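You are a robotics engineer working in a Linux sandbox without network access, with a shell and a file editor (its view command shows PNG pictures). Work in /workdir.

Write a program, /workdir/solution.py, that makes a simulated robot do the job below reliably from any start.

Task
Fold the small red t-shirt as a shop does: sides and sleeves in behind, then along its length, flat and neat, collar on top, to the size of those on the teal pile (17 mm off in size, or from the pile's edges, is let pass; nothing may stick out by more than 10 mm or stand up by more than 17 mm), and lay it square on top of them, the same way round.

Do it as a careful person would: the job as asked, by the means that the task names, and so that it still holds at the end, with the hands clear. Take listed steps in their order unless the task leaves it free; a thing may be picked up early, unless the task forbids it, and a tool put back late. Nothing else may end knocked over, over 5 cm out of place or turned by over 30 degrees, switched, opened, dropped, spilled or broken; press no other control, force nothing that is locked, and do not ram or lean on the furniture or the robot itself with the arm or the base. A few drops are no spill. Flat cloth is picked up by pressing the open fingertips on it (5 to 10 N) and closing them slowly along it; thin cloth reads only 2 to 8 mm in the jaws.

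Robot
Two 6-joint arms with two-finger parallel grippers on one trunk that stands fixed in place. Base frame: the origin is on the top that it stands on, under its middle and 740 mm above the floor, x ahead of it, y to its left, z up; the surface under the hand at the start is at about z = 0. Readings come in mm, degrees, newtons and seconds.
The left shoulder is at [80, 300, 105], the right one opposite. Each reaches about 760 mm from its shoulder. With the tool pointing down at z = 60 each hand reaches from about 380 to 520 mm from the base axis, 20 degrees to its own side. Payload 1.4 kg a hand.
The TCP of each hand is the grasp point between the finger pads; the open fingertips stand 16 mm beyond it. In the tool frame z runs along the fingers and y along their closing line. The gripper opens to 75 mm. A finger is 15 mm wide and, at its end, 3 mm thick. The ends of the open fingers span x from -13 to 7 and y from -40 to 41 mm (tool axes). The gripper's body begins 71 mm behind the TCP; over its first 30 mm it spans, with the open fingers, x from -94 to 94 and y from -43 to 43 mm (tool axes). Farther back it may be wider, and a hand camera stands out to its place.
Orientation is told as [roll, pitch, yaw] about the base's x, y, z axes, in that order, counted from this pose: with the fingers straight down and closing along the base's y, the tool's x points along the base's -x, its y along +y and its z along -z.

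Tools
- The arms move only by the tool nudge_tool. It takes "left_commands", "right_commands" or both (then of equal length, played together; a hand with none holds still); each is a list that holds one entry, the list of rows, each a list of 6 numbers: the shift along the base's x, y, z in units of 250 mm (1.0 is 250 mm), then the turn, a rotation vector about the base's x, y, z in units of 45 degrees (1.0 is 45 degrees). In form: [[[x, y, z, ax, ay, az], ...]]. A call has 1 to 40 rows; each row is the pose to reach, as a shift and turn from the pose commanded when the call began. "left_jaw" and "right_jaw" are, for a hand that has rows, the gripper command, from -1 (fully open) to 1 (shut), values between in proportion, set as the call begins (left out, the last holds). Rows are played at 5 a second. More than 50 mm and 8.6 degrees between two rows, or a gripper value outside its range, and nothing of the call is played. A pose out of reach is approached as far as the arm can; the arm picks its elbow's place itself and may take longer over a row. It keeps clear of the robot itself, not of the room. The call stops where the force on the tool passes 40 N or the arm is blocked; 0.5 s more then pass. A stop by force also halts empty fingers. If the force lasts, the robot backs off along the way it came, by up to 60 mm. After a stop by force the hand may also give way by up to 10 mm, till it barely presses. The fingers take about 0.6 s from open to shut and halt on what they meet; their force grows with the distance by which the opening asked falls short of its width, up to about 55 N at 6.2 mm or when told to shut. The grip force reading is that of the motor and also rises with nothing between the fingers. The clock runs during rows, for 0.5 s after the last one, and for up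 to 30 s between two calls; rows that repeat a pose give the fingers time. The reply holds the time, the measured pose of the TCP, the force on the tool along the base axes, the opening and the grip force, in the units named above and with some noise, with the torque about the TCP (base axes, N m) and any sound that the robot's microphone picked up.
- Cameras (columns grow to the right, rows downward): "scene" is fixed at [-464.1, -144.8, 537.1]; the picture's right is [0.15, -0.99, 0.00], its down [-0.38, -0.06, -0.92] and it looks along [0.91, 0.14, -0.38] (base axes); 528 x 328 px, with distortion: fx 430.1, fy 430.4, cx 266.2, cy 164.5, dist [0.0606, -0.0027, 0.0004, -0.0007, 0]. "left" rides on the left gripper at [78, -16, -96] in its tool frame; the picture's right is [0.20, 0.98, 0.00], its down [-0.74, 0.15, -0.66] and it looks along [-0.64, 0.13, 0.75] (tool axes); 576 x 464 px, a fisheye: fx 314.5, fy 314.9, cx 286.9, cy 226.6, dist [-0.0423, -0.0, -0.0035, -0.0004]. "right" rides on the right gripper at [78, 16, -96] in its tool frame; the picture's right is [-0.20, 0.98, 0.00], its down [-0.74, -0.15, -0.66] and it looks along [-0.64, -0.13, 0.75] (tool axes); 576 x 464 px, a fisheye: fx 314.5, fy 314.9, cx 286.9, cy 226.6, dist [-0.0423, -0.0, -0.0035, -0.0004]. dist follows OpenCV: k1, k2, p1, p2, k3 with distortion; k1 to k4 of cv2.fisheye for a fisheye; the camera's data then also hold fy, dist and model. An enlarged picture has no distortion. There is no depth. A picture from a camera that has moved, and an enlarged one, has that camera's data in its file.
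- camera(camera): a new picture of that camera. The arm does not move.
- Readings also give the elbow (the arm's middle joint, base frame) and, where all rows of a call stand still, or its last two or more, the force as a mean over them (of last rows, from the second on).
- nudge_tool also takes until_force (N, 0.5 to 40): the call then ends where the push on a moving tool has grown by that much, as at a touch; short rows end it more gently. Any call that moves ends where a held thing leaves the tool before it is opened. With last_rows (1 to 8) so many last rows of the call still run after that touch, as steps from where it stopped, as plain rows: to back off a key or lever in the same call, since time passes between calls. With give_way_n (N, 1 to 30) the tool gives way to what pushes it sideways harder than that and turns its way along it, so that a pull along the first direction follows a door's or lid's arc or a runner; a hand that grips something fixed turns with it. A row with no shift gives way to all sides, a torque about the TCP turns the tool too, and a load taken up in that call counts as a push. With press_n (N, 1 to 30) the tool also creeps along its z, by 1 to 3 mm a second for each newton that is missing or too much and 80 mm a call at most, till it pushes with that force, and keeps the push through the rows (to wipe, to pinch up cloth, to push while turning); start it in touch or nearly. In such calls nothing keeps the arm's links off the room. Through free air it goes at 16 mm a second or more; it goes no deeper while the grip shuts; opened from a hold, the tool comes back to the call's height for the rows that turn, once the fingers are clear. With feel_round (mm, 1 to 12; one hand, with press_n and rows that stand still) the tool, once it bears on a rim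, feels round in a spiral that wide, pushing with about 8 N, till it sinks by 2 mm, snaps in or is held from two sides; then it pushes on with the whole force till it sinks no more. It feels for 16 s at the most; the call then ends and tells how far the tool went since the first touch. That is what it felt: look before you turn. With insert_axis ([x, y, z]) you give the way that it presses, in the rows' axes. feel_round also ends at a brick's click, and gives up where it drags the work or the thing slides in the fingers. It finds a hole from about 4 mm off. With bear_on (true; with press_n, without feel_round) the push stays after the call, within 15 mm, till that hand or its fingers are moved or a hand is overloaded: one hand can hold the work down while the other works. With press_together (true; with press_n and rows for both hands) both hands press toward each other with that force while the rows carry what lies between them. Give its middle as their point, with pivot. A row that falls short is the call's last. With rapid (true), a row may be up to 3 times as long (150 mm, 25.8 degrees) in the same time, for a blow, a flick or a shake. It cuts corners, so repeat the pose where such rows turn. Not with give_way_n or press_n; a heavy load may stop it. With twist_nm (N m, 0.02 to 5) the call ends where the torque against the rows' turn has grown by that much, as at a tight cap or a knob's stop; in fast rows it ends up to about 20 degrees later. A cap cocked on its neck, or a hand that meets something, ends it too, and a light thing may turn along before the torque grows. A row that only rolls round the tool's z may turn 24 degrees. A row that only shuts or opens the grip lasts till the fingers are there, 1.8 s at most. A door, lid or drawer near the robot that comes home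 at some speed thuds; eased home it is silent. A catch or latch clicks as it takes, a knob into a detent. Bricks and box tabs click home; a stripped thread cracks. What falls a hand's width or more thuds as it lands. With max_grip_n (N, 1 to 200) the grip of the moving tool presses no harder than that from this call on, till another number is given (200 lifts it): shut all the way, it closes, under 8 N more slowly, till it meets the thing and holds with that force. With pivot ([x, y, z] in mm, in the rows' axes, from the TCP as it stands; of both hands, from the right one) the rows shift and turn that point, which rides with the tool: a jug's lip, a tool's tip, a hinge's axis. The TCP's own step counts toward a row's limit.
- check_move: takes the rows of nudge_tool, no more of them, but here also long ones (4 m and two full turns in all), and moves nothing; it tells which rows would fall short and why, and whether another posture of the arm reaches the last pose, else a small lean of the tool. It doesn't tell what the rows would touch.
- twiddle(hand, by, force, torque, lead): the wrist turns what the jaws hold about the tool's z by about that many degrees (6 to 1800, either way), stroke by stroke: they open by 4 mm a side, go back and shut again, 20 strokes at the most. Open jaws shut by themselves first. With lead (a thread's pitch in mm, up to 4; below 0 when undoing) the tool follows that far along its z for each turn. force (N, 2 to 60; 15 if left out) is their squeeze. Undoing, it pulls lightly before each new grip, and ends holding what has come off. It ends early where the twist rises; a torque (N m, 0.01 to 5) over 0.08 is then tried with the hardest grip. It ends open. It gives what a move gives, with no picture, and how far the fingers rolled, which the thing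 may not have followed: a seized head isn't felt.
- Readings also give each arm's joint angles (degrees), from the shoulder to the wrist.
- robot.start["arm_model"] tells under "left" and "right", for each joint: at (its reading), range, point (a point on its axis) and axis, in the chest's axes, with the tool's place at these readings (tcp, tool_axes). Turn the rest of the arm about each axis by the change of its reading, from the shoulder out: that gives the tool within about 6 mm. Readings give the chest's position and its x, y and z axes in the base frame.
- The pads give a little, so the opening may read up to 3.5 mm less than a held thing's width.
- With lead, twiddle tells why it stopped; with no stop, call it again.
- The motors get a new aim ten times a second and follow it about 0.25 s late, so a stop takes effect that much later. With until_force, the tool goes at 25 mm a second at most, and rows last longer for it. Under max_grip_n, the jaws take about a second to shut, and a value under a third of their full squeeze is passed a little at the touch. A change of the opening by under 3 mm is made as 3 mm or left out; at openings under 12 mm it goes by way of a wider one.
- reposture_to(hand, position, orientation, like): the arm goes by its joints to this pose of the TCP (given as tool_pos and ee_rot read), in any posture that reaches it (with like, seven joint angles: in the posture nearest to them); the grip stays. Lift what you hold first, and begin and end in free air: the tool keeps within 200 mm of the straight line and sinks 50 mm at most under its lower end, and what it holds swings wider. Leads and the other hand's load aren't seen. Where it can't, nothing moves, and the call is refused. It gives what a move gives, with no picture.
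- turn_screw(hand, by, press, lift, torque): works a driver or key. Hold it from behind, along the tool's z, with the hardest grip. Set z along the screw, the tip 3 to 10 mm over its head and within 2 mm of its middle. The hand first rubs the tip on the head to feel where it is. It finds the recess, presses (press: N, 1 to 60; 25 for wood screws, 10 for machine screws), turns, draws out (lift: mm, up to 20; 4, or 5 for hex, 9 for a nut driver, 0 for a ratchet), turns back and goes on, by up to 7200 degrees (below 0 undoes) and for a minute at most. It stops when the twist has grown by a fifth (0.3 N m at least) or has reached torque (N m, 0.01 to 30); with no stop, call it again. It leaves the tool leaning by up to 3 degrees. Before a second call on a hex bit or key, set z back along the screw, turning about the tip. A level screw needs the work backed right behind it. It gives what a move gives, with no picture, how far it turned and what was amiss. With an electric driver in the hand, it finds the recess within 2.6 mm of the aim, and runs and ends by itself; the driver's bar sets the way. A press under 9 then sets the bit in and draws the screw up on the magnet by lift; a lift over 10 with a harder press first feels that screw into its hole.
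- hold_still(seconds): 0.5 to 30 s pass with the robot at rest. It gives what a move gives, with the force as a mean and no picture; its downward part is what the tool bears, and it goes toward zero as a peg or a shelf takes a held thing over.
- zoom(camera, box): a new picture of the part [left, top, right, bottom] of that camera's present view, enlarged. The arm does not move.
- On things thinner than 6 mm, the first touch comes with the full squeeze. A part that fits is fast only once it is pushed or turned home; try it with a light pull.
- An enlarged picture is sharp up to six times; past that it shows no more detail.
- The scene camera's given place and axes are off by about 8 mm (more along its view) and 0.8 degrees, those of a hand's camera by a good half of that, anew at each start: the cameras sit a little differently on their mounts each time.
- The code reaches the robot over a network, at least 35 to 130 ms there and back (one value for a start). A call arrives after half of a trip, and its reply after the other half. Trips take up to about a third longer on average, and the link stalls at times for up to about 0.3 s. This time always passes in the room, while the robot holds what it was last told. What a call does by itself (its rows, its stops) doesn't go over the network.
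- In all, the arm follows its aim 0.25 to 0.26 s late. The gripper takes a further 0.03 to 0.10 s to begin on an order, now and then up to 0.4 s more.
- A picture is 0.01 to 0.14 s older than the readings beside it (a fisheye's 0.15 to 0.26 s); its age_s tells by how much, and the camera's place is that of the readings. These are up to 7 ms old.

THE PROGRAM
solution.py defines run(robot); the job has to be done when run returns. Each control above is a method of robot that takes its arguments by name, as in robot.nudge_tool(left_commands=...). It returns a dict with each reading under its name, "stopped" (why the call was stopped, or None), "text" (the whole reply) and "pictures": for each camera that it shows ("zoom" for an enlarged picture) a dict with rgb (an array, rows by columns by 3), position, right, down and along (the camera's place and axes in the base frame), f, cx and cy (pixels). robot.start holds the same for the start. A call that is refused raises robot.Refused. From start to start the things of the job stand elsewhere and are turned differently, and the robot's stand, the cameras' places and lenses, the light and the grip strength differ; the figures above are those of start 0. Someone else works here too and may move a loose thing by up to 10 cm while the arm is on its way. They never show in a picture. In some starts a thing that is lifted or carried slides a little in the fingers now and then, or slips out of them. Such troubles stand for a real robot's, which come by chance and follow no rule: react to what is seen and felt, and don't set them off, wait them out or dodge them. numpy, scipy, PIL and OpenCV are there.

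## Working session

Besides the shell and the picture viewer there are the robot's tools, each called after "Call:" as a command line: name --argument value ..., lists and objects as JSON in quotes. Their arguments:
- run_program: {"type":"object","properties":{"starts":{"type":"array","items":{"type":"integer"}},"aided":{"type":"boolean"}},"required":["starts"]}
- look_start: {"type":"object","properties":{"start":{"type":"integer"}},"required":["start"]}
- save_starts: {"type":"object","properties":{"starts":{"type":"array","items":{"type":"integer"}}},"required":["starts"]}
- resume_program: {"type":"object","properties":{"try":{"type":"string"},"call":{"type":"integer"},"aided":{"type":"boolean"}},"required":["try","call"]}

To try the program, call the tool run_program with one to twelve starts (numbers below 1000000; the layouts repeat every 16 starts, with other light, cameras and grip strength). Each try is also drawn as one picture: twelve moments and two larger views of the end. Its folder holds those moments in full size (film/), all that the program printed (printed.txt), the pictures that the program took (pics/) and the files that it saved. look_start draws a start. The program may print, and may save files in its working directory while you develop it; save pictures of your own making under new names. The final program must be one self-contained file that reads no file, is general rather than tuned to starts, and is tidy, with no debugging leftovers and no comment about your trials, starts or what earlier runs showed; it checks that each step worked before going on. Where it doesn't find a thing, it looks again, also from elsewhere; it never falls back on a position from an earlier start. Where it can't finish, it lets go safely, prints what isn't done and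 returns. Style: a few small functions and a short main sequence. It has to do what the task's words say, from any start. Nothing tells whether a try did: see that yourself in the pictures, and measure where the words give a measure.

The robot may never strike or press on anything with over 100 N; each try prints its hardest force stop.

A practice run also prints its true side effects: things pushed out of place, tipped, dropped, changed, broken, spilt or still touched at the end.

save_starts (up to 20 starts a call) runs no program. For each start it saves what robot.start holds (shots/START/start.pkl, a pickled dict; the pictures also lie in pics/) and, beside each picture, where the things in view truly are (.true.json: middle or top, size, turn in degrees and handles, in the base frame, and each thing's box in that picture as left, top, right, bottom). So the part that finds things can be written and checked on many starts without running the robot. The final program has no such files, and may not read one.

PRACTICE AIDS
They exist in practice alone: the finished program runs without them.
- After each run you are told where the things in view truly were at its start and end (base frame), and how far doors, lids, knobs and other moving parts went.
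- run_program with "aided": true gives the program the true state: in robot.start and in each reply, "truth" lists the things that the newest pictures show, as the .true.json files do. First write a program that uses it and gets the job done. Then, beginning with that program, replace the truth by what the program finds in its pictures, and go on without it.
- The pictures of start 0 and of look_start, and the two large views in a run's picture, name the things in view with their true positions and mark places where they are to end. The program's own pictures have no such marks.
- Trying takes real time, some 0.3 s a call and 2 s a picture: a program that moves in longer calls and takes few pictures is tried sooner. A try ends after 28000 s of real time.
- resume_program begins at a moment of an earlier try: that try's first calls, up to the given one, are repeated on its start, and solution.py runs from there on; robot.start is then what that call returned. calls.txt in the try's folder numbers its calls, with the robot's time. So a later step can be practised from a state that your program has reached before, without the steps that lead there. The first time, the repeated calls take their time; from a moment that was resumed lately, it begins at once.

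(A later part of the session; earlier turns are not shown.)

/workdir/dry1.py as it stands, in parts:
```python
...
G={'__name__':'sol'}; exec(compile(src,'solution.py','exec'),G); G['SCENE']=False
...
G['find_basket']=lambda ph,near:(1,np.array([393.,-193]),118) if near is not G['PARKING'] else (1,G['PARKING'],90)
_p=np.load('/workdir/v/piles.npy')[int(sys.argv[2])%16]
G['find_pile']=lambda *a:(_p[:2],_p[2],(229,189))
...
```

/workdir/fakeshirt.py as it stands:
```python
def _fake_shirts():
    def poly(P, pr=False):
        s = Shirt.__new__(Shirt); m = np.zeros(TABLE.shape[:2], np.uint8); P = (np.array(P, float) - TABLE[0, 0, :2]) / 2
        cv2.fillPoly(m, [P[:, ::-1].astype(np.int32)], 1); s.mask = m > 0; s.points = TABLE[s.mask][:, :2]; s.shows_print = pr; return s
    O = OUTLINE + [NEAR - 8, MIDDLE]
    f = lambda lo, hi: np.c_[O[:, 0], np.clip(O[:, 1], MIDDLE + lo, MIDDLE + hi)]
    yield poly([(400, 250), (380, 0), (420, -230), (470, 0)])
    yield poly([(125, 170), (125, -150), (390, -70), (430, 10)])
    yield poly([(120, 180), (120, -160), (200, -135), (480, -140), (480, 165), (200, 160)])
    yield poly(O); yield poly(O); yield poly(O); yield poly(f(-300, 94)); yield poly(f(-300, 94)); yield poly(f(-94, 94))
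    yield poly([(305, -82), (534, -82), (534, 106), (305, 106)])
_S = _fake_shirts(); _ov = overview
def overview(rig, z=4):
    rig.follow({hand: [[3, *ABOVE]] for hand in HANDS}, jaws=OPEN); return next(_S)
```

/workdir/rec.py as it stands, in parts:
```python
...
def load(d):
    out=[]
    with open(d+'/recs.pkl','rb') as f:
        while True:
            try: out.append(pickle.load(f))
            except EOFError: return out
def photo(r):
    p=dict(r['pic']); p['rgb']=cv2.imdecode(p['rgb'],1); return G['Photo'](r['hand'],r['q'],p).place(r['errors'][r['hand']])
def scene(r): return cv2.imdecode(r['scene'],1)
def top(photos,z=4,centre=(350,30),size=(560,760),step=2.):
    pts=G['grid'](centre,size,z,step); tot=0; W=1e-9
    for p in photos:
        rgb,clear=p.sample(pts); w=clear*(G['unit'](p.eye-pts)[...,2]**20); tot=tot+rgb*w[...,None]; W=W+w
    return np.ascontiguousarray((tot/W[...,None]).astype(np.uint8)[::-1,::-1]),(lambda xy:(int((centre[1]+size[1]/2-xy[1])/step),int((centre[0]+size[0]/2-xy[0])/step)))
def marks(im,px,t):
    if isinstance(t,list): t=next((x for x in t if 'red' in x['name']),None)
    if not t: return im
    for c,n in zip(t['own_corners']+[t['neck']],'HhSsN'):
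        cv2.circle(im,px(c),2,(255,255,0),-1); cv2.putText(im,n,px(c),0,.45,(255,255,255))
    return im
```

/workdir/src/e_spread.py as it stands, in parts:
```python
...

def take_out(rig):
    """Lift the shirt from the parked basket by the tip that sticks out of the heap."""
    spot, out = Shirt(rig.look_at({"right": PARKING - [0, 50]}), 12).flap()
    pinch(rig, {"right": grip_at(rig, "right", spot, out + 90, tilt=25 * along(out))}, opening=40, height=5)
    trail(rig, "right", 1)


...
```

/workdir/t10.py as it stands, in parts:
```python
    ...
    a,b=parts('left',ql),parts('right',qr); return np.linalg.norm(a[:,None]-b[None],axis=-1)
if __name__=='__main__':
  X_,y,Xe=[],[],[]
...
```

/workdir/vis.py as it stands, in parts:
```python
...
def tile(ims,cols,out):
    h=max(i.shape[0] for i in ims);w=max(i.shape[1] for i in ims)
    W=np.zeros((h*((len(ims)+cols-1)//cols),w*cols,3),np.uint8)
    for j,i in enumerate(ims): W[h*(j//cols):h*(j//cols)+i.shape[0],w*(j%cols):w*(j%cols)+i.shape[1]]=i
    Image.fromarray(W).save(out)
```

Call:
run_program --starts '[16,17,18,19,20,21,22,23,24,25,26,27]' --aided true

```text
start 16: the program ran to its end; ended at 379 s after 211 calls; force stops 0; side effects: none; picture: runs/017_start16/film.png
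truly, at the start (base frame, mm): small red t-shirt middle [280.0, -151.0, 43.0], its own corners (two of the hem, then the upper outer ends) [[295.0, -118.0, 8.0], [293.0, -178.0, 7.0], [319.0, -238.0, 7.0], [232.0, -107.0, 7.0]], the middle of its top edge [279.0, -184.0, 59.0], 17% lying open; shallow washing basket middle [285.0, -160.0, 28.0], turned 98.0 degrees; folded teal t-shirt middle [255.0, 566.0, 31.0], turned 121.0 degrees; folded teal t-shirt middle [253.0, 577.0, 10.0], turned 118.0 degrees
truly, at the end (base frame, mm): small red t-shirt middle [233.0, 560.0, 62.0], its own corners (two of the hem, then the upper outer ends) [[151.0, 511.0, 44.0], [122.0, 597.0, 54.0], [150.0, 475.0, 52.0], [193.0, 434.0, 12.0]], the middle of its top edge [179.0, 562.0, 56.0], 25% lying open; shallow washing basket middle [278.0, -166.0, 28.0], turned 105.0 degrees

start 17: the program ran to its end; ended at 75 s after 46 calls; force stops 0; side effects: tee basket is still touched; picture: runs/017_start17/film.png
truly, at the start (base frame, mm): small red t-shirt middle [274.0, -257.0, 43.0], its own corners (two of the hem, then the upper outer ends) [[289.0, -225.0, 8.0], [288.0, -284.0, 7.0], [314.0, -344.0, 7.0], [226.0, -214.0, 7.0]], the middle of its top edge [274.0, -291.0, 59.0], 16% lying open; folded teal t-shirt middle [290.0, 379.0, 31.0], turned 61.0 degrees; shallow washing basket middle [279.0, -267.0, 28.0], turned 99.0 degrees; folded teal t-shirt middle [297.0, 381.0, 10.0], turned 59.0 degrees
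truly, at the end (base frame, mm): small red t-shirt middle [251.0, -315.0, 40.0], its own corners (two of the hem, then the upper outer ends) [[272.0, -281.0, 8.0], [259.0, -341.0, 7.0], [274.0, -401.0, 7.0], [211.0, -257.0, 7.0]], the middle of its top edge [243.0, -352.0, 47.0], 17% lying open; shallow washing basket middle [252.0, -319.0, 28.0], turned 90.0 degrees; folded teal t-shirt middle [290.0, 379.0, 31.0], turned 61.0 degrees; folded teal t-shirt middle [297.0, 381.0, 10.0], turned 59.0 degrees
EXC Failed('the right hand holds nothing')

start 18: the program ran to its end; ended at 359 s after 211 calls; force stops 0; side effects: none; picture: runs/017_start18/film.png
truly, at the start (base frame, mm): small red t-shirt middle [303.0, -112.0, 43.0], its own corners (two of the hem, then the upper outer ends) [[319.0, -81.0, 8.0], [315.0, -140.0, 7.0], [339.0, -201.0, 7.0], [256.0, -67.0, 7.0]], the middle of its top edge [301.0, -146.0, 59.0], 16% lying open; shallow washing basket middle [307.0, -122.0, 28.0], turned 96.0 degrees; folded teal t-shirt middle [254.0, 532.0, 31.0], turned 107.0 degrees; folded teal t-shirt middle [252.0, 536.0, 10.0], turned 104.0 degrees
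truly, at the end (base frame, mm): small red t-shirt middle [282.0, 571.0, 55.0], its own corners (two of the hem, then the upper outer ends) [[146.0, 506.0, 47.0], [191.0, 674.0, 4.0], [204.0, 585.0, 64.0], [296.0, 589.0, 60.0]], the middle of its top edge [207.0, 541.0, 63.0], 27% lying open; shallow washing basket middle [310.0, -120.0, 28.0], turned 102.0 degrees

start 19: the program ran to its end; ended at 169 s after 84 calls; force stops 0; side effects: none; picture: runs/017_start19/film.png
truly, at the start (base frame, mm): small red t-shirt middle [306.0, -200.0, 43.0], its own corners (two of the hem, then the upper outer ends) [[335.0, -179.0, 8.0], [305.0, -231.0, 7.0], [299.0, -295.0, 7.0], [285.0, -138.0, 7.0]], the middle of its top edge [290.0, -229.0, 59.0], 17% lying open; shallow washing basket middle [306.0, -211.0, 28.0], turned 70.0 degrees; folded teal t-shirt middle [376.0, 454.0, 31.0], turned 78.0 degrees; folded teal t-shirt middle [379.0, 466.0, 10.0], turned 76.0 degrees
truly, at the end (base frame, mm): small red t-shirt middle [304.0, 24.0, 5.0], its own corners (two of the hem, then the upper outer ends) [[426.0, -217.0, 9.0], [115.0, -166.0, 10.0], [130.0, 177.0, 24.0], [554.0, 115.0, 6.0]], the middle of its top edge [310.0, 205.0, 2.0], 90% lying open; shallow washing basket middle [226.0, -330.0, 28.0], turned 89.0 degrees
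EXC Failed('the left arm stopped short of [221. 152. 174.]')

start 20: the program ran to its end; ended at 245 s after 140 calls; force stops 0; side effects: fiesta tee is still touched; picture: runs/017_start20/film.png
truly, at the start (base frame, mm): small red t-shirt middle [298.0, -172.0, 43.0], its own corners (two of the hem, then the upper outer ends) [[300.0, -136.0, 8.0], [321.0, -192.0, 7.0], [368.0, -238.0, 7.0], [237.0, -150.0, 7.0]], the middle of its top edge [311.0, -203.0, 59.0], 16% lying open; shallow washing basket middle [307.0, -179.0, 28.0], turned 121.0 degrees; folded teal t-shirt middle [213.0, 532.0, 31.0], turned 66.0 degrees; folded teal t-shirt middle [219.0, 534.0, 10.0], turned 63.0 degrees
truly, at the end (base frame, mm): small red t-shirt middle [374.0, 6.0, 24.0], its own corners (two of the hem, then the upper outer ends) [[271.0, -39.0, 129.0], [246.0, 95.0, 9.0], [468.0, 9.0, 15.0], [442.0, 35.0, 37.0]], the middle of its top edge [546.0, 1.0, 2.0], 41% lying open; shallow washing basket middle [227.0, -331.0, 28.0], turned 88.0 degrees
EXC Failed('stopped in row 9 (left hand): the held thing left the tool; the commanded pose is now the me

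start 21: the program ran to its end; ended at 325 s after 187 calls; force stops 0; side effects: none; picture: runs/017_start21/film.png
truly, at the start (base frame, mm): small red t-shirt middle [365.0, -115.0, 42.0], its own corners (two of the hem, then the upper outer ends) [[370.0, -79.0, 8.0], [387.0, -137.0, 7.0], [428.0, -186.0, 7.0], [306.0, -87.0, 7.0]], the middle of its top edge [375.0, -147.0, 59.0], 16% lying open; shallow washing basket middle [373.0, -122.0, 28.0], turned 116.0 degrees; folded teal t-shirt middle [317.0, 529.0, 31.0], turned 87.0 degrees; folded teal t-shirt middle [319.0, 540.0, 10.0], turned 85.0 degrees
truly, at the end (base frame, mm): small red t-shirt middle [322.0, 567.0, 55.0], its own corners (two of the hem, then the upper outer ends) [[233.0, 545.0, 44.0], [364.0, 622.0, 20.0], [289.0, 546.0, 50.0], [178.0, 492.0, 1.0]], the middle of its top edge [243.0, 572.0, 43.0], 32% lying open; shallow washing basket middle [376.0, -113.0, 28.0], turned 124.0 degrees

start 22: the program ran to its end; ended at 254 s after 126 calls; force stops 0; side effects: none; picture: runs/017_start22/film.png
truly, at the start (base frame, mm): small red t-shirt middle [339.0, -100.0, 43.0], its own corners (two of the hem, then the upper outer ends) [[369.0, -81.0, 8.0], [337.0, -131.0, 7.0], [328.0, -195.0, 7.0], [321.0, -38.0, 7.0]], the middle of its top edge [322.0, -129.0, 59.0], 16% lying open; shallow washing basket middle [339.0, -111.0, 28.0], turned 67.0 degrees; folded teal t-shirt middle [366.0, 617.0, 31.0], turned 105.0 degrees; folded teal t-shirt middle [363.0, 619.0, 10.0], turned 103.0 degrees
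truly, at the end (base frame, mm): small red t-shirt middle [373.0, 5.0, 3.0], its own corners (two of the hem, then the upper outer ends) [[138.0, -150.0, 3.0], [148.0, 171.0, 8.0], [506.0, 160.0, 19.0], [489.0, -176.0, 20.0]], the middle of its top edge [569.0, 2.0, 4.0], 95% lying open; shallow washing basket middle [216.0, -322.0, 28.0], turned 88.0 degrees
EXC Failed('the shirt would not lie flat')

start 23: the program ran to its end; ended at 352 s after 189 calls; force stops 0; side effects: none; picture: runs/017_start23/film.png
truly, at the start (base frame, mm): small red t-shirt middle [333.0, -99.0, 43.0], its own corners (two of the hem, then the upper outer ends) [[338.0, -63.0, 8.0], [355.0, -120.0, 7.0], [398.0, -169.0, 7.0], [274.0, -72.0, 7.0]], the middle of its top edge [344.0, -130.0, 59.0], 17% lying open; shallow washing basket middle [341.0, -106.0, 28.0], turned 116.0 degrees; folded teal t-shirt middle [229.0, 484.0, 31.0], turned 73.0 degrees; folded teal t-shirt middle [234.0, 491.0, 10.0], turned 70.0 degrees
truly, at the end (base frame, mm): small red t-shirt middle [229.0, 507.0, 55.0], its own corners (two of the hem, then the upper outer ends) [[158.0, 398.0, 52.0], [244.0, 579.0, 28.0], [149.0, 593.0, 10.0], [182.0, 537.0, 43.0]], the middle of its top edge [143.0, 588.0, 39.0], 31% lying open; shallow washing basket middle [324.0, -99.0, 28.0], turned 120.0 degrees

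start 24: the program ran to its end; ended at 252 s after 126 calls; force stops 0; side effects: none; picture: runs/017_start24/film.png
truly, at the start (base frame, mm): small red t-shirt middle [308.0, -176.0, 43.0], its own corners (two of the hem, then the upper outer ends) [[308.0, -140.0, 8.0], [333.0, -194.0, 7.0], [382.0, -236.0, 7.0], [246.0, -158.0, 7.0]], the middle of its top edge [323.0, -206.0, 59.0], 17% lying open; shallow washing basket middle [317.0, -182.0, 28.0], turned 125.0 degrees; folded teal t-shirt middle [214.0, 612.0, 31.0], turned 108.0 degrees; folded teal t-shirt middle [212.0, 617.0, 10.0], turned 105.0 degrees
truly, at the end (base frame, mm): small red t-shirt middle [348.0, 2.0, 3.0], its own corners (two of the hem, then the upper outer ends) [[116.0, -155.0, 7.0], [125.0, 157.0, 11.0], [483.0, 178.0, 14.0], [470.0, -167.0, 18.0]], the middle of its top edge [541.0, 3.0, 2.0], 92% lying open; shallow washing basket middle [212.0, -327.0, 28.0], turned 84.0 degrees
EXC Failed('the shirt would not lie flat')

start 25: the program ran to its end; ended at 251 s after 126 calls; force stops 0; side effects: none; picture: runs/017_start25/film.png
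truly, at the start (base frame, mm): small red t-shirt middle [389.0, -157.0, 43.0], its own corners (two of the hem, then the upper outer ends) [[412.0, -130.0, 8.0], [395.0, -187.0, 7.0], [404.0, -251.0, 7.0], [354.0, -102.0, 7.0]], the middle of its top edge [380.0, -189.0, 59.0], 17% lying open; shallow washing basket middle [391.0, -168.0, 28.0], turned 83.0 degrees; folded teal t-shirt middle [293.0, 492.0, 31.0], turned 64.0 degrees; folded teal t-shirt middle [300.0, 494.0, 10.0], turned 61.0 degrees
truly, at the end (base frame, mm): small red t-shirt middle [370.0, 25.0, 3.0], its own corners (two of the hem, then the upper outer ends) [[145.0, -138.0, 13.0], [140.0, 173.0, 3.0], [499.0, 199.0, 15.0], [491.0, -149.0, 21.0]], the middle of its top edge [564.0, 28.0, 2.0], 94% lying open; shallow washing basket middle [233.0, -334.0, 28.0], turned 88.0 degrees; folded teal t-shirt middle [293.0, 492.0, 31.0], turned 64.0 degrees; folded teal t-shirt middle [300.0, 494.0, 10.0], turned 61.0 degrees
EXC Failed('the shirt would not lie flat')

start 26: the program ran to its end; ended at 266 s after 120 calls; force stops 0; side effects: none; picture: runs/017_start26/film.png
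truly, at the start (base frame, mm): small red t-shirt middle [350.0, -124.0, 43.0], its own corners (two of the hem, then the upper outer ends) [[372.0, -95.0, 8.0], [359.0, -153.0, 7.0], [373.0, -216.0, 7.0], [311.0, -72.0, 7.0]], the middle of its top edge [344.0, -156.0, 59.0], 17% lying open; shallow washing basket middle [354.0, -134.0, 28.0], turned 88.0 degrees; folded teal t-shirt middle [366.0, 503.0, 31.0], turned 85.0 degrees; folded teal t-shirt middle [368.0, 516.0, 10.0], turned 83.0 degrees
truly, at the end (base frame, mm): small red t-shirt middle [357.0, 10.0, 4.0], its own corners (two of the hem, then the upper outer ends) [[161.0, -147.0, 25.0], [182.0, 157.0, 21.0], [493.0, 210.0, 21.0], [468.0, -164.0, 23.0]], the middle of its top edge [555.0, 9.0, 2.0], 90% lying open; shallow washing basket middle [238.0, -334.0, 28.0], turned 86.0 degrees; folded teal t-shirt middle [366.0, 503.0, 31.0], turned 85.0 degrees; folded teal t-shirt middle [368.0, 516.0, 10.0], turned 83.0 degrees
EXC Failed('the shirt would not lie flat')

start 27: the program ran to its end; ended at 238 s after 112 calls; force stops 0; side effects: none; picture: runs/017_start27/film.png
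truly, at the start (base frame, mm): small red t-shirt middle [389.0, -114.0, 43.0], its own corners (two of the hem, then the upper outer ends) [[421.0, -99.0, 8.0], [383.0, -144.0, 7.0], [365.0, -206.0, 7.0], [379.0, -49.0, 7.0]], the middle of its top edge [368.0, -140.0, 59.0], 16% lying open; shallow washing basket middle [387.0, -124.0, 28.0], turned 59.0 degrees; folded teal t-shirt middle [282.0, 559.0, 31.0], turned 96.0 degrees; folded teal t-shirt middle [280.0, 564.0, 10.0], turned 94.0 degrees
truly, at the end (base frame, mm): small red t-shirt middle [366.0, 28.0, 5.0], its own corners (two of the hem, then the upper outer ends) [[168.0, -125.0, 28.0], [143.0, 129.0, 23.0], [482.0, 193.0, 14.0], [487.0, -132.0, 23.0]], the middle of its top edge [561.0, 49.0, 2.0], 87% lying open; shallow washing basket middle [239.0, -329.0, 28.0], turned 86.0 degrees; folded teal t-shirt middle [282.0, 559.0, 31.0], turned 96.0 degrees; folded teal t-shirt middle [280.0, 564.0, 10.0], turned 94.0 degrees
EXC Failed('the shirt would not lie flat')
```

```bash
cd /workdir
cat > story.py <<'E'
"""story.py RUN FILTER size start...: one row of top views per start (FILTER: regex on where)"""
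from rec import *
import re
def story(d,pat,sz,scenes=False,close=False,view=((350,10),(600,600))):
    R=load(d); ims=[]; i=0; name=d.split('start')[1]
    while i<len(R):
        r=R[i]; i+=1
        if 'where' not in r: continue
        ok=re.search(pat,r['where'])
        if 'scene' in r and scenes and ok:
            im=scene(r); im=cv2.resize(im[:,100:428],(sz,sz)); cv2.putText(im,str(r['n']),(2,12),0,.45,(255,255,0)); ims.append(im)
        elif 'close' in r and close and ok:
            im=cv2.resize(cv2.imdecode(r['close'],1)[90:390,138:438],(sz,sz)); cv2.putText(im,f"{name}:{r['n']} {r['hand'][0]} {r['tag']}",(2,12),0,.45,(255,255,0)); ims.append(im)
        elif 'pic' in r and 'calib' not in r['where'] and 'basket' not in r['where']:
            g=[r]
            while i<len(R) and 'pic' in R[i] and R[i]['where']==r['where'] and (R[i]['n']==g[-1]['n']+1 or 'pile' in r['where']): g.append(R[i]); i+=1
            if not ok: continue
            c,size,z=*view,5
            if 'take_out' in r['where']: c,size,z=(232,-330),(320,320),12
            if 'pile' in r['where']: c,size,z=np.load('v/piles.npy')[int(name)%16][:2],(420,420),45
            im,px=top([photo(x) for x in g],z=z,centre=c,size=size,step=size[0]/sz); marks(im,px,r['truth'] or g[-1]['truth'])
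            j=i
            if j<len(R) and 'grips' in R[j]:
                for h,(spot,yaw) in R[j]['grips'].items():
                    cv2.line(im,px(spot-18*G['along'](yaw+90)),px(spot+18*G['along'](yaw+90)),(0,255,0) if h=='left' else (0,200,255),2)
            cv2.putText(im,f"{name}:{r['n']}",(2,12),0,.45,(0,0,0)); ims.append(im)
    return ims
if __name__=='__main__':
    run,pat,sz=sys.argv[1:4]; o=os.environ.get('O','')
    S=[story(sorted(glob.glob(f'runs/{run}_*start{s}'))[-1],pat,int(sz),'s' in o,'c' in o) for s in sys.argv[4:]]; n=min(max(map(len,S)),1800//int(sz))
    vis.tile([x for s in S for x in s+[np.zeros((9,9,3),np.uint8)]*(-len(s)%n)],n,os.environ.get('F','v/a.png'))
E
python3 story.py 017 'spread|take' 250 16 18 19 20 21 22; F=v/b.png python3 story.py 017 'spread|take' 250 17 23 24 25 26 27;  grep -H -E 'FIT|FAILED' runs/017_start*/log.txt | cut -c15-140
```

```text
16/log.txt:   FIT 0.29 51,-31 22 hem 437,39 -168 False 98396
16/log.txt:   FIT 0.62 135,13 -2 hem 133,14 -4 False 139584
18/log.txt:   FIT 0.34 151,17 -10 hem 459,-29 173 False 103448
18/log.txt:   FIT 0.73 131,13 -4 hem 132,11 -3 False 136952
19/log.txt:   FIT 0.34 139,-15 -8 hem 273,-191 82 False 135564
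19/log.txt:   FAILED the left arm stopped short of [ 136. -164.   70.]
20/log.txt:   FIT 0.32 67,41 -19 hem 452,-35 171 True 98472
20/log.txt:   FIT 0.76 139,13 -2 hem 145,10 -3 False 134612
21/log.txt:   FIT 0.33 63,-39 19 hem 455,-3 -178 False 94704
21/log.txt:   FIT 0.76 143,9 -2 hem 142,9 -2 False 136016
22/log.txt:   FIT 0.33 59,45 -19 hem 456,2 179 False 104152
22/log.txt:   FIT 0.59 139,13 0 hem 124,15 -1 False 141520
22/log.txt:   FIT 0.57 159,13 0 hem 139,10 1 False 141840
23/log.txt:   FIT 0.34 147,-3 17 hem 396,80 -157 False 89100
23/log.txt:   FIT 0.75 131,21 0 hem 133,21 0 False 133728
24/log.txt:   FIT 0.27 147,21 2 hem 439,46 -163 True 98152
24/log.txt:   FIT 0.58 147,17 -2 hem 127,14 -1 False 143064
24/log.txt:   FIT 0.57 155,5 0 hem 138,3 1 False 142192
25/log.txt:   FIT 0.32 67,-39 19 hem 457,1 -176 False 91368
25/log.txt:   FIT 0.6 147,17 -4 hem 130,14 -1 False 143136
25/log.txt:   FIT 0.58 159,5 2 hem 138,3 1 False 143768
26/log.txt:   FIT 0.33 63,-39 22 hem 448,18 -171 False 86232
27/log.txt:   FIT 0.3 87,-35 16 hem 474,19 -172 False 98620
27/log.txt:   FAILED the right hand holds nothing
27/log.txt:   FIT 0.3 87,-23 12 hem 474,18 -175 False 100012
27/log.txt:   FAILED the right hand holds nothing
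27/log.txt:   FIT 0.3 87,-19 10 hem 476,17 -176 False 100568
```

View /workdir/v/a.png

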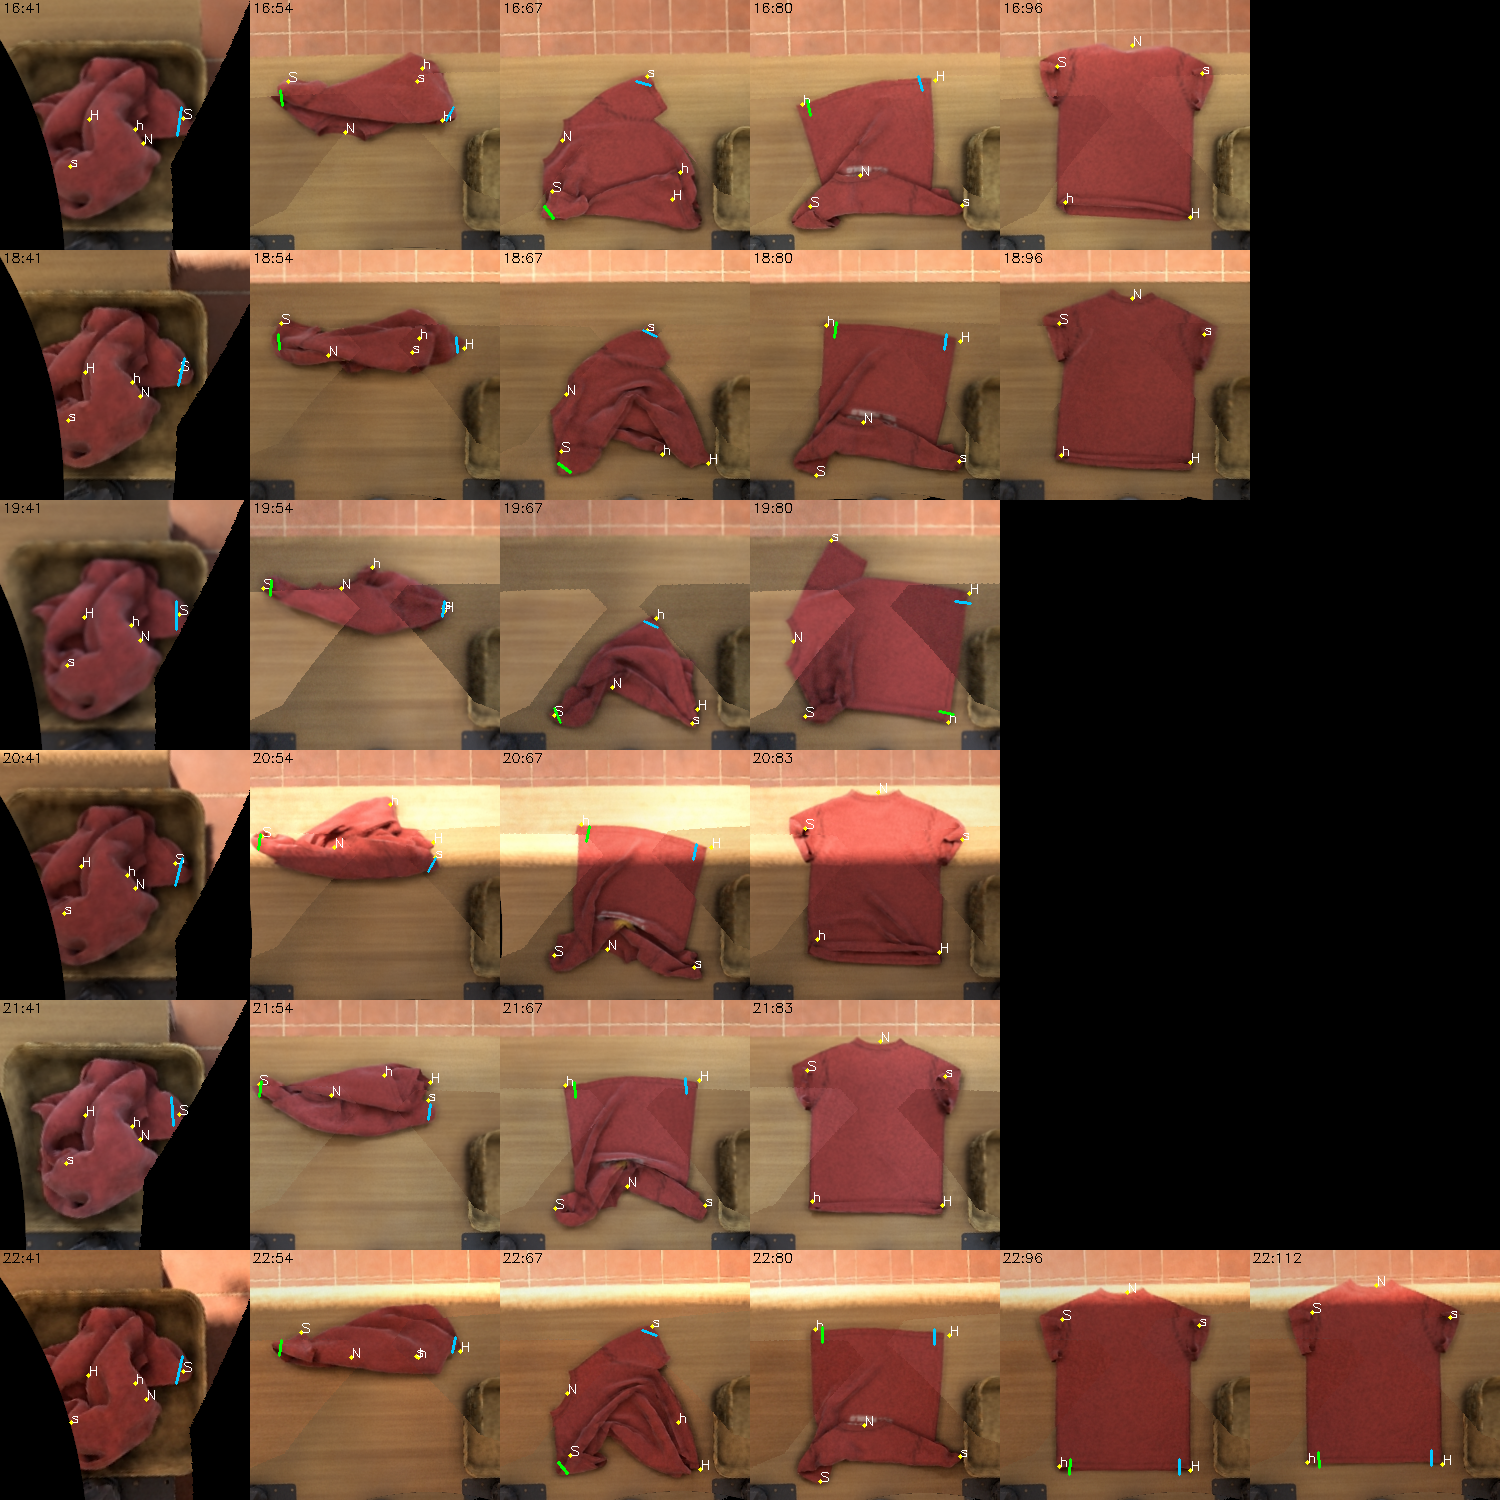

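View /workdir/v/b.png

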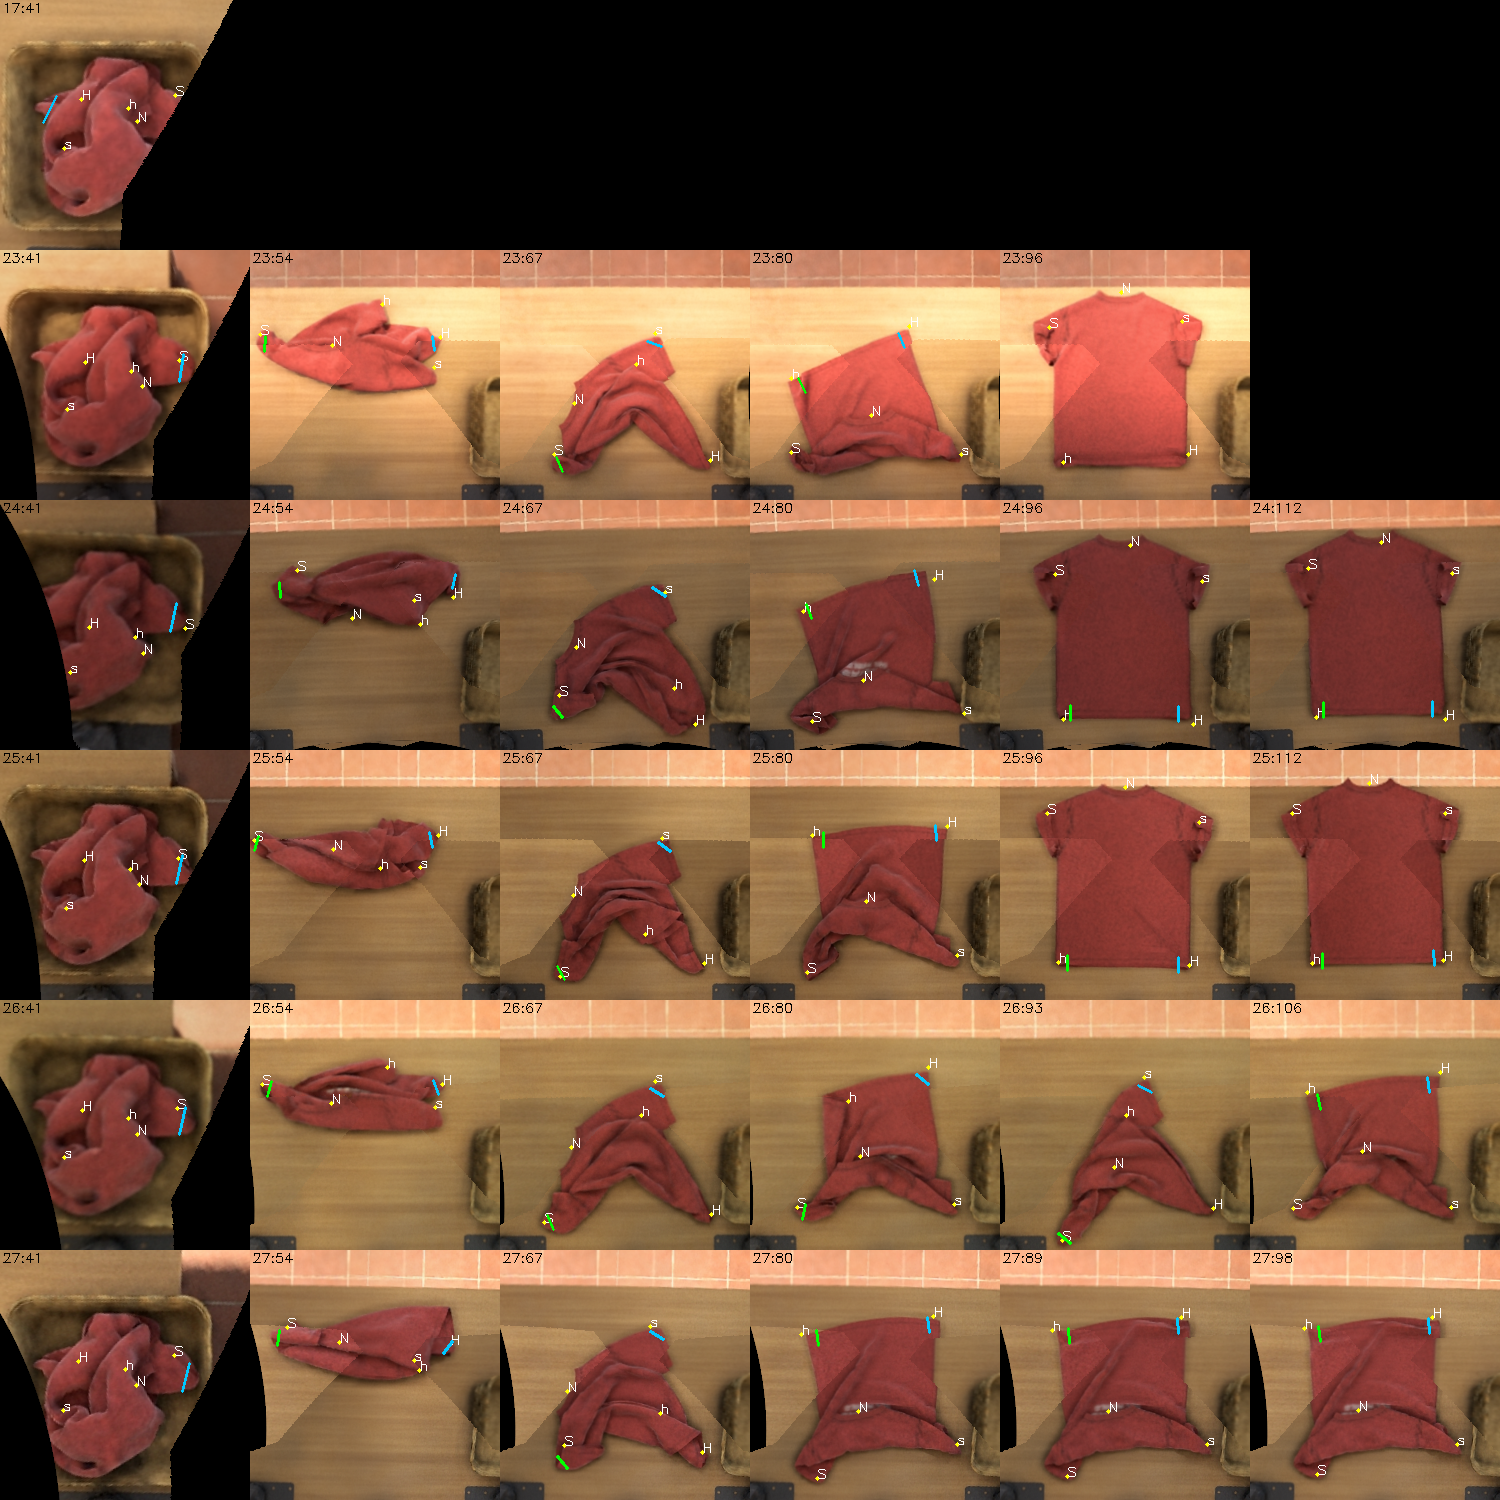

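```bash
cd /workdir; python3 story.py 017 '^(fold/overview|stack)' 225 16 18 20 21 23; grep -H -E 'FOLD|WIDTH|SIZE' runs/017_start{16,21}/log.txt | cut -c15-140
```

```text
16/log.txt:   WIDTH ['161,-161', '165,-158', '165,-160', '203,-189', '214,-197']
16/log.txt:   FOLD 131,13 -2 spot 32,151 line 92
16/log.txt:   WIDTH ['98,-161', '121,-158', '157,-160', '205,-191', '190,-195']
16/log.txt:   FOLD 131,13 -2 spot 299,193 line 92
16/log.txt:   WIDTH ['98,-161', '105,-158', '109,-158', '99,-189', '102,-195']
16/log.txt:   FOLD 131,13 -2 spot 32,-151 line -92
16/log.txt:   WIDTH ['98,-101', '105,-104', '109,-133', '97,-189', '98,-169']
16/log.txt:   FOLD 131,13 -2 spot 304,-180 line -92
16/log.txt:   WIDTH ['98,-101', '105,-106', '107,-113', '97,-105', '98,-98']
16/log.txt:   SIZE 215,425,-117,116 pile 232,575 33 220,189
21/log.txt:   WIDTH ['159,-161', '161,-162', '159,-161', '204,-196', '181,-177']
21/log.txt:   FOLD 143,9 -2 spot 298,195 line 92
21/log.txt:   WIDTH ['150,-165', '113,-161', '101,-160', '102,-189', '101,-174']
21/log.txt:   FOLD 143,13 -3 spot 32,140 line 92
21/log.txt:   WIDTH ['102,-161', '109,-160', '105,-160', '99,-191', '100,-189']
21/log.txt:   FOLD 135,13 -2 spot 303,-182 line -92
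21/log.txt:   WIDTH ['100,-101', '108,-100', '105,-96', '99,-99', '94,-97']
21/log.txt:   FOLD 135,13 -2 spot 32,-91 line -92
21/log.txt:   WIDTH ['100,-101', '107,-100', '105,-96', '97,-97', '94,-96']
21/log.txt:   SIZE 175,413,-109,131 pile 311,533 0 218,182
```

View /workdir/v/a.png

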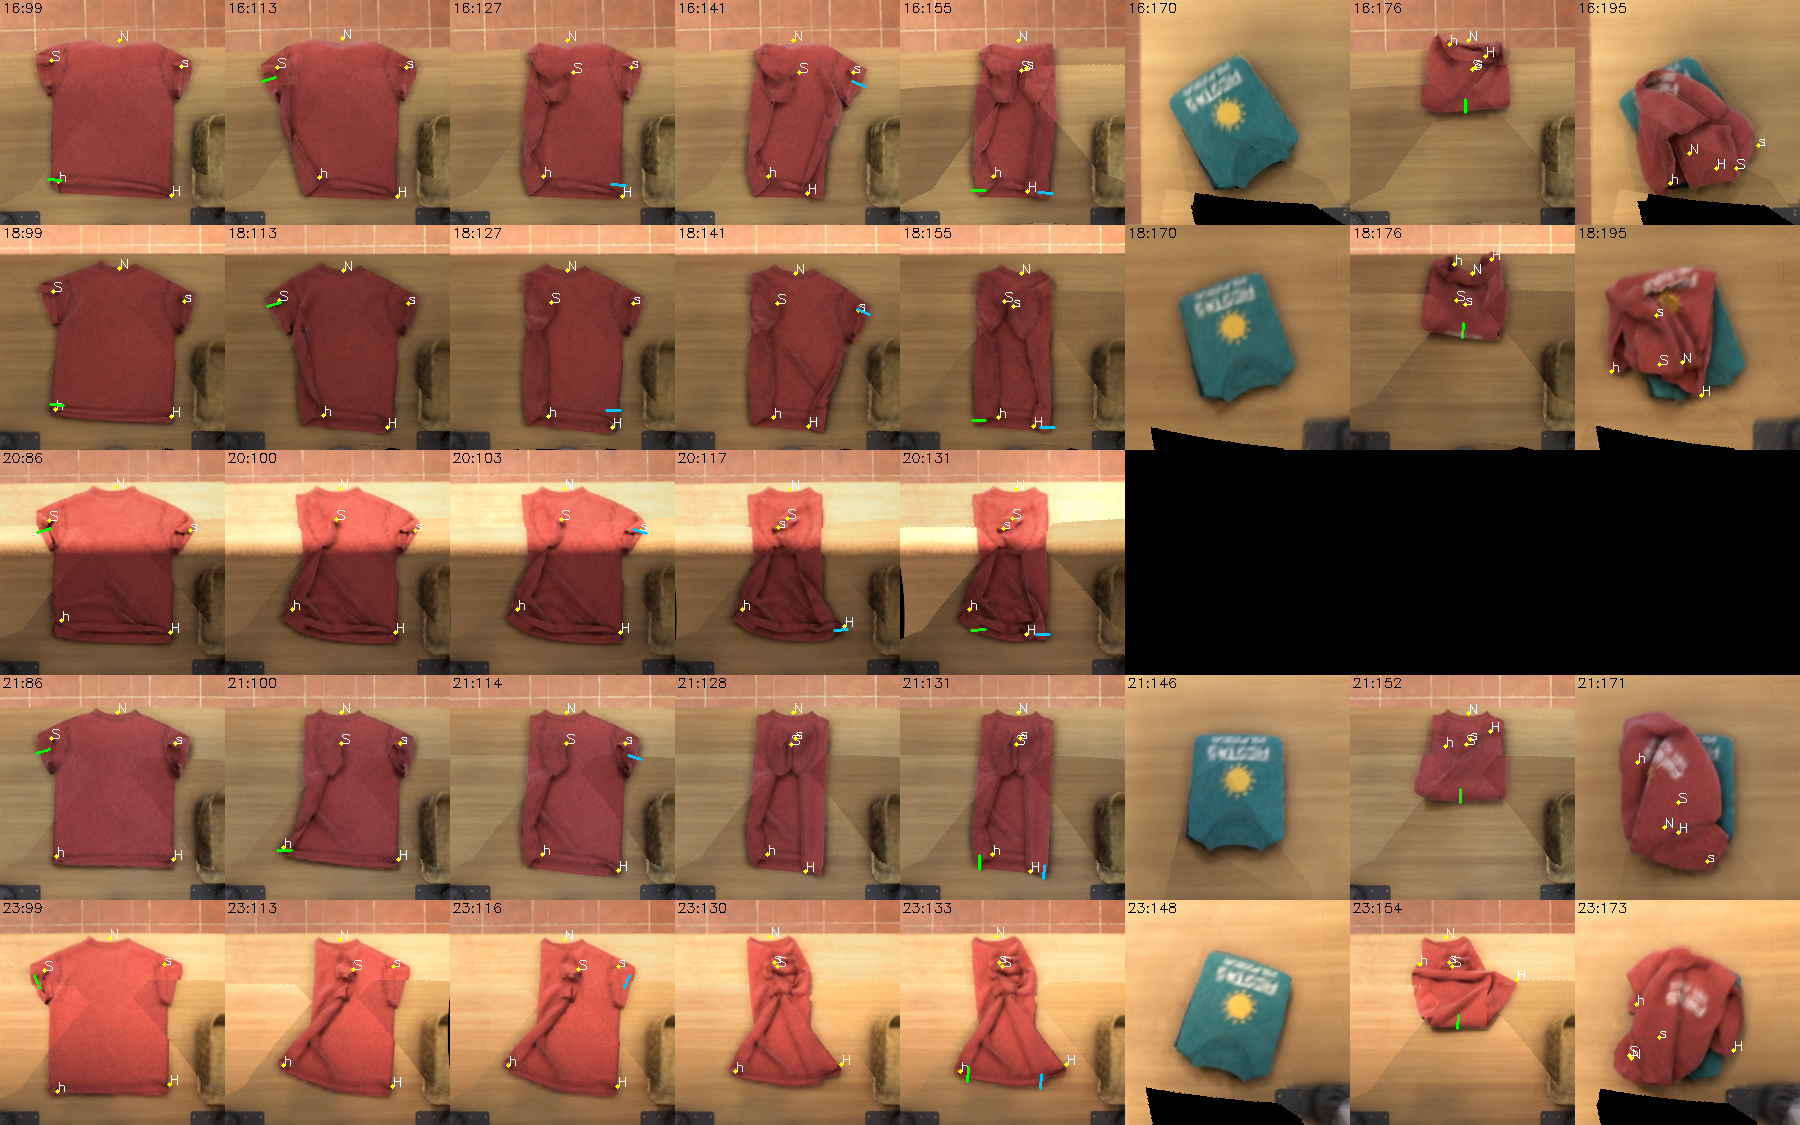

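```bash
cd /workdir; wc -l src/*.py; cat build.sh
```

```text
   93 src/a_arm.py
  170 src/b_see.py
  135 src/c_find.py
  122 src/d_rig.py
  178 src/e_spread.py
  105 src/f_fold.py
   49 src/z_dev.py
  852 total
#!/bin/sh
cd /workdir; cat src/a_arm.py src/b_see.py src/c_find.py src/d_rig.py src/e_spread.py $(ls src/[f-y]_*.py 2>/dev/null) > final.py; cat final.py src/z_dev.py > solution.py
```

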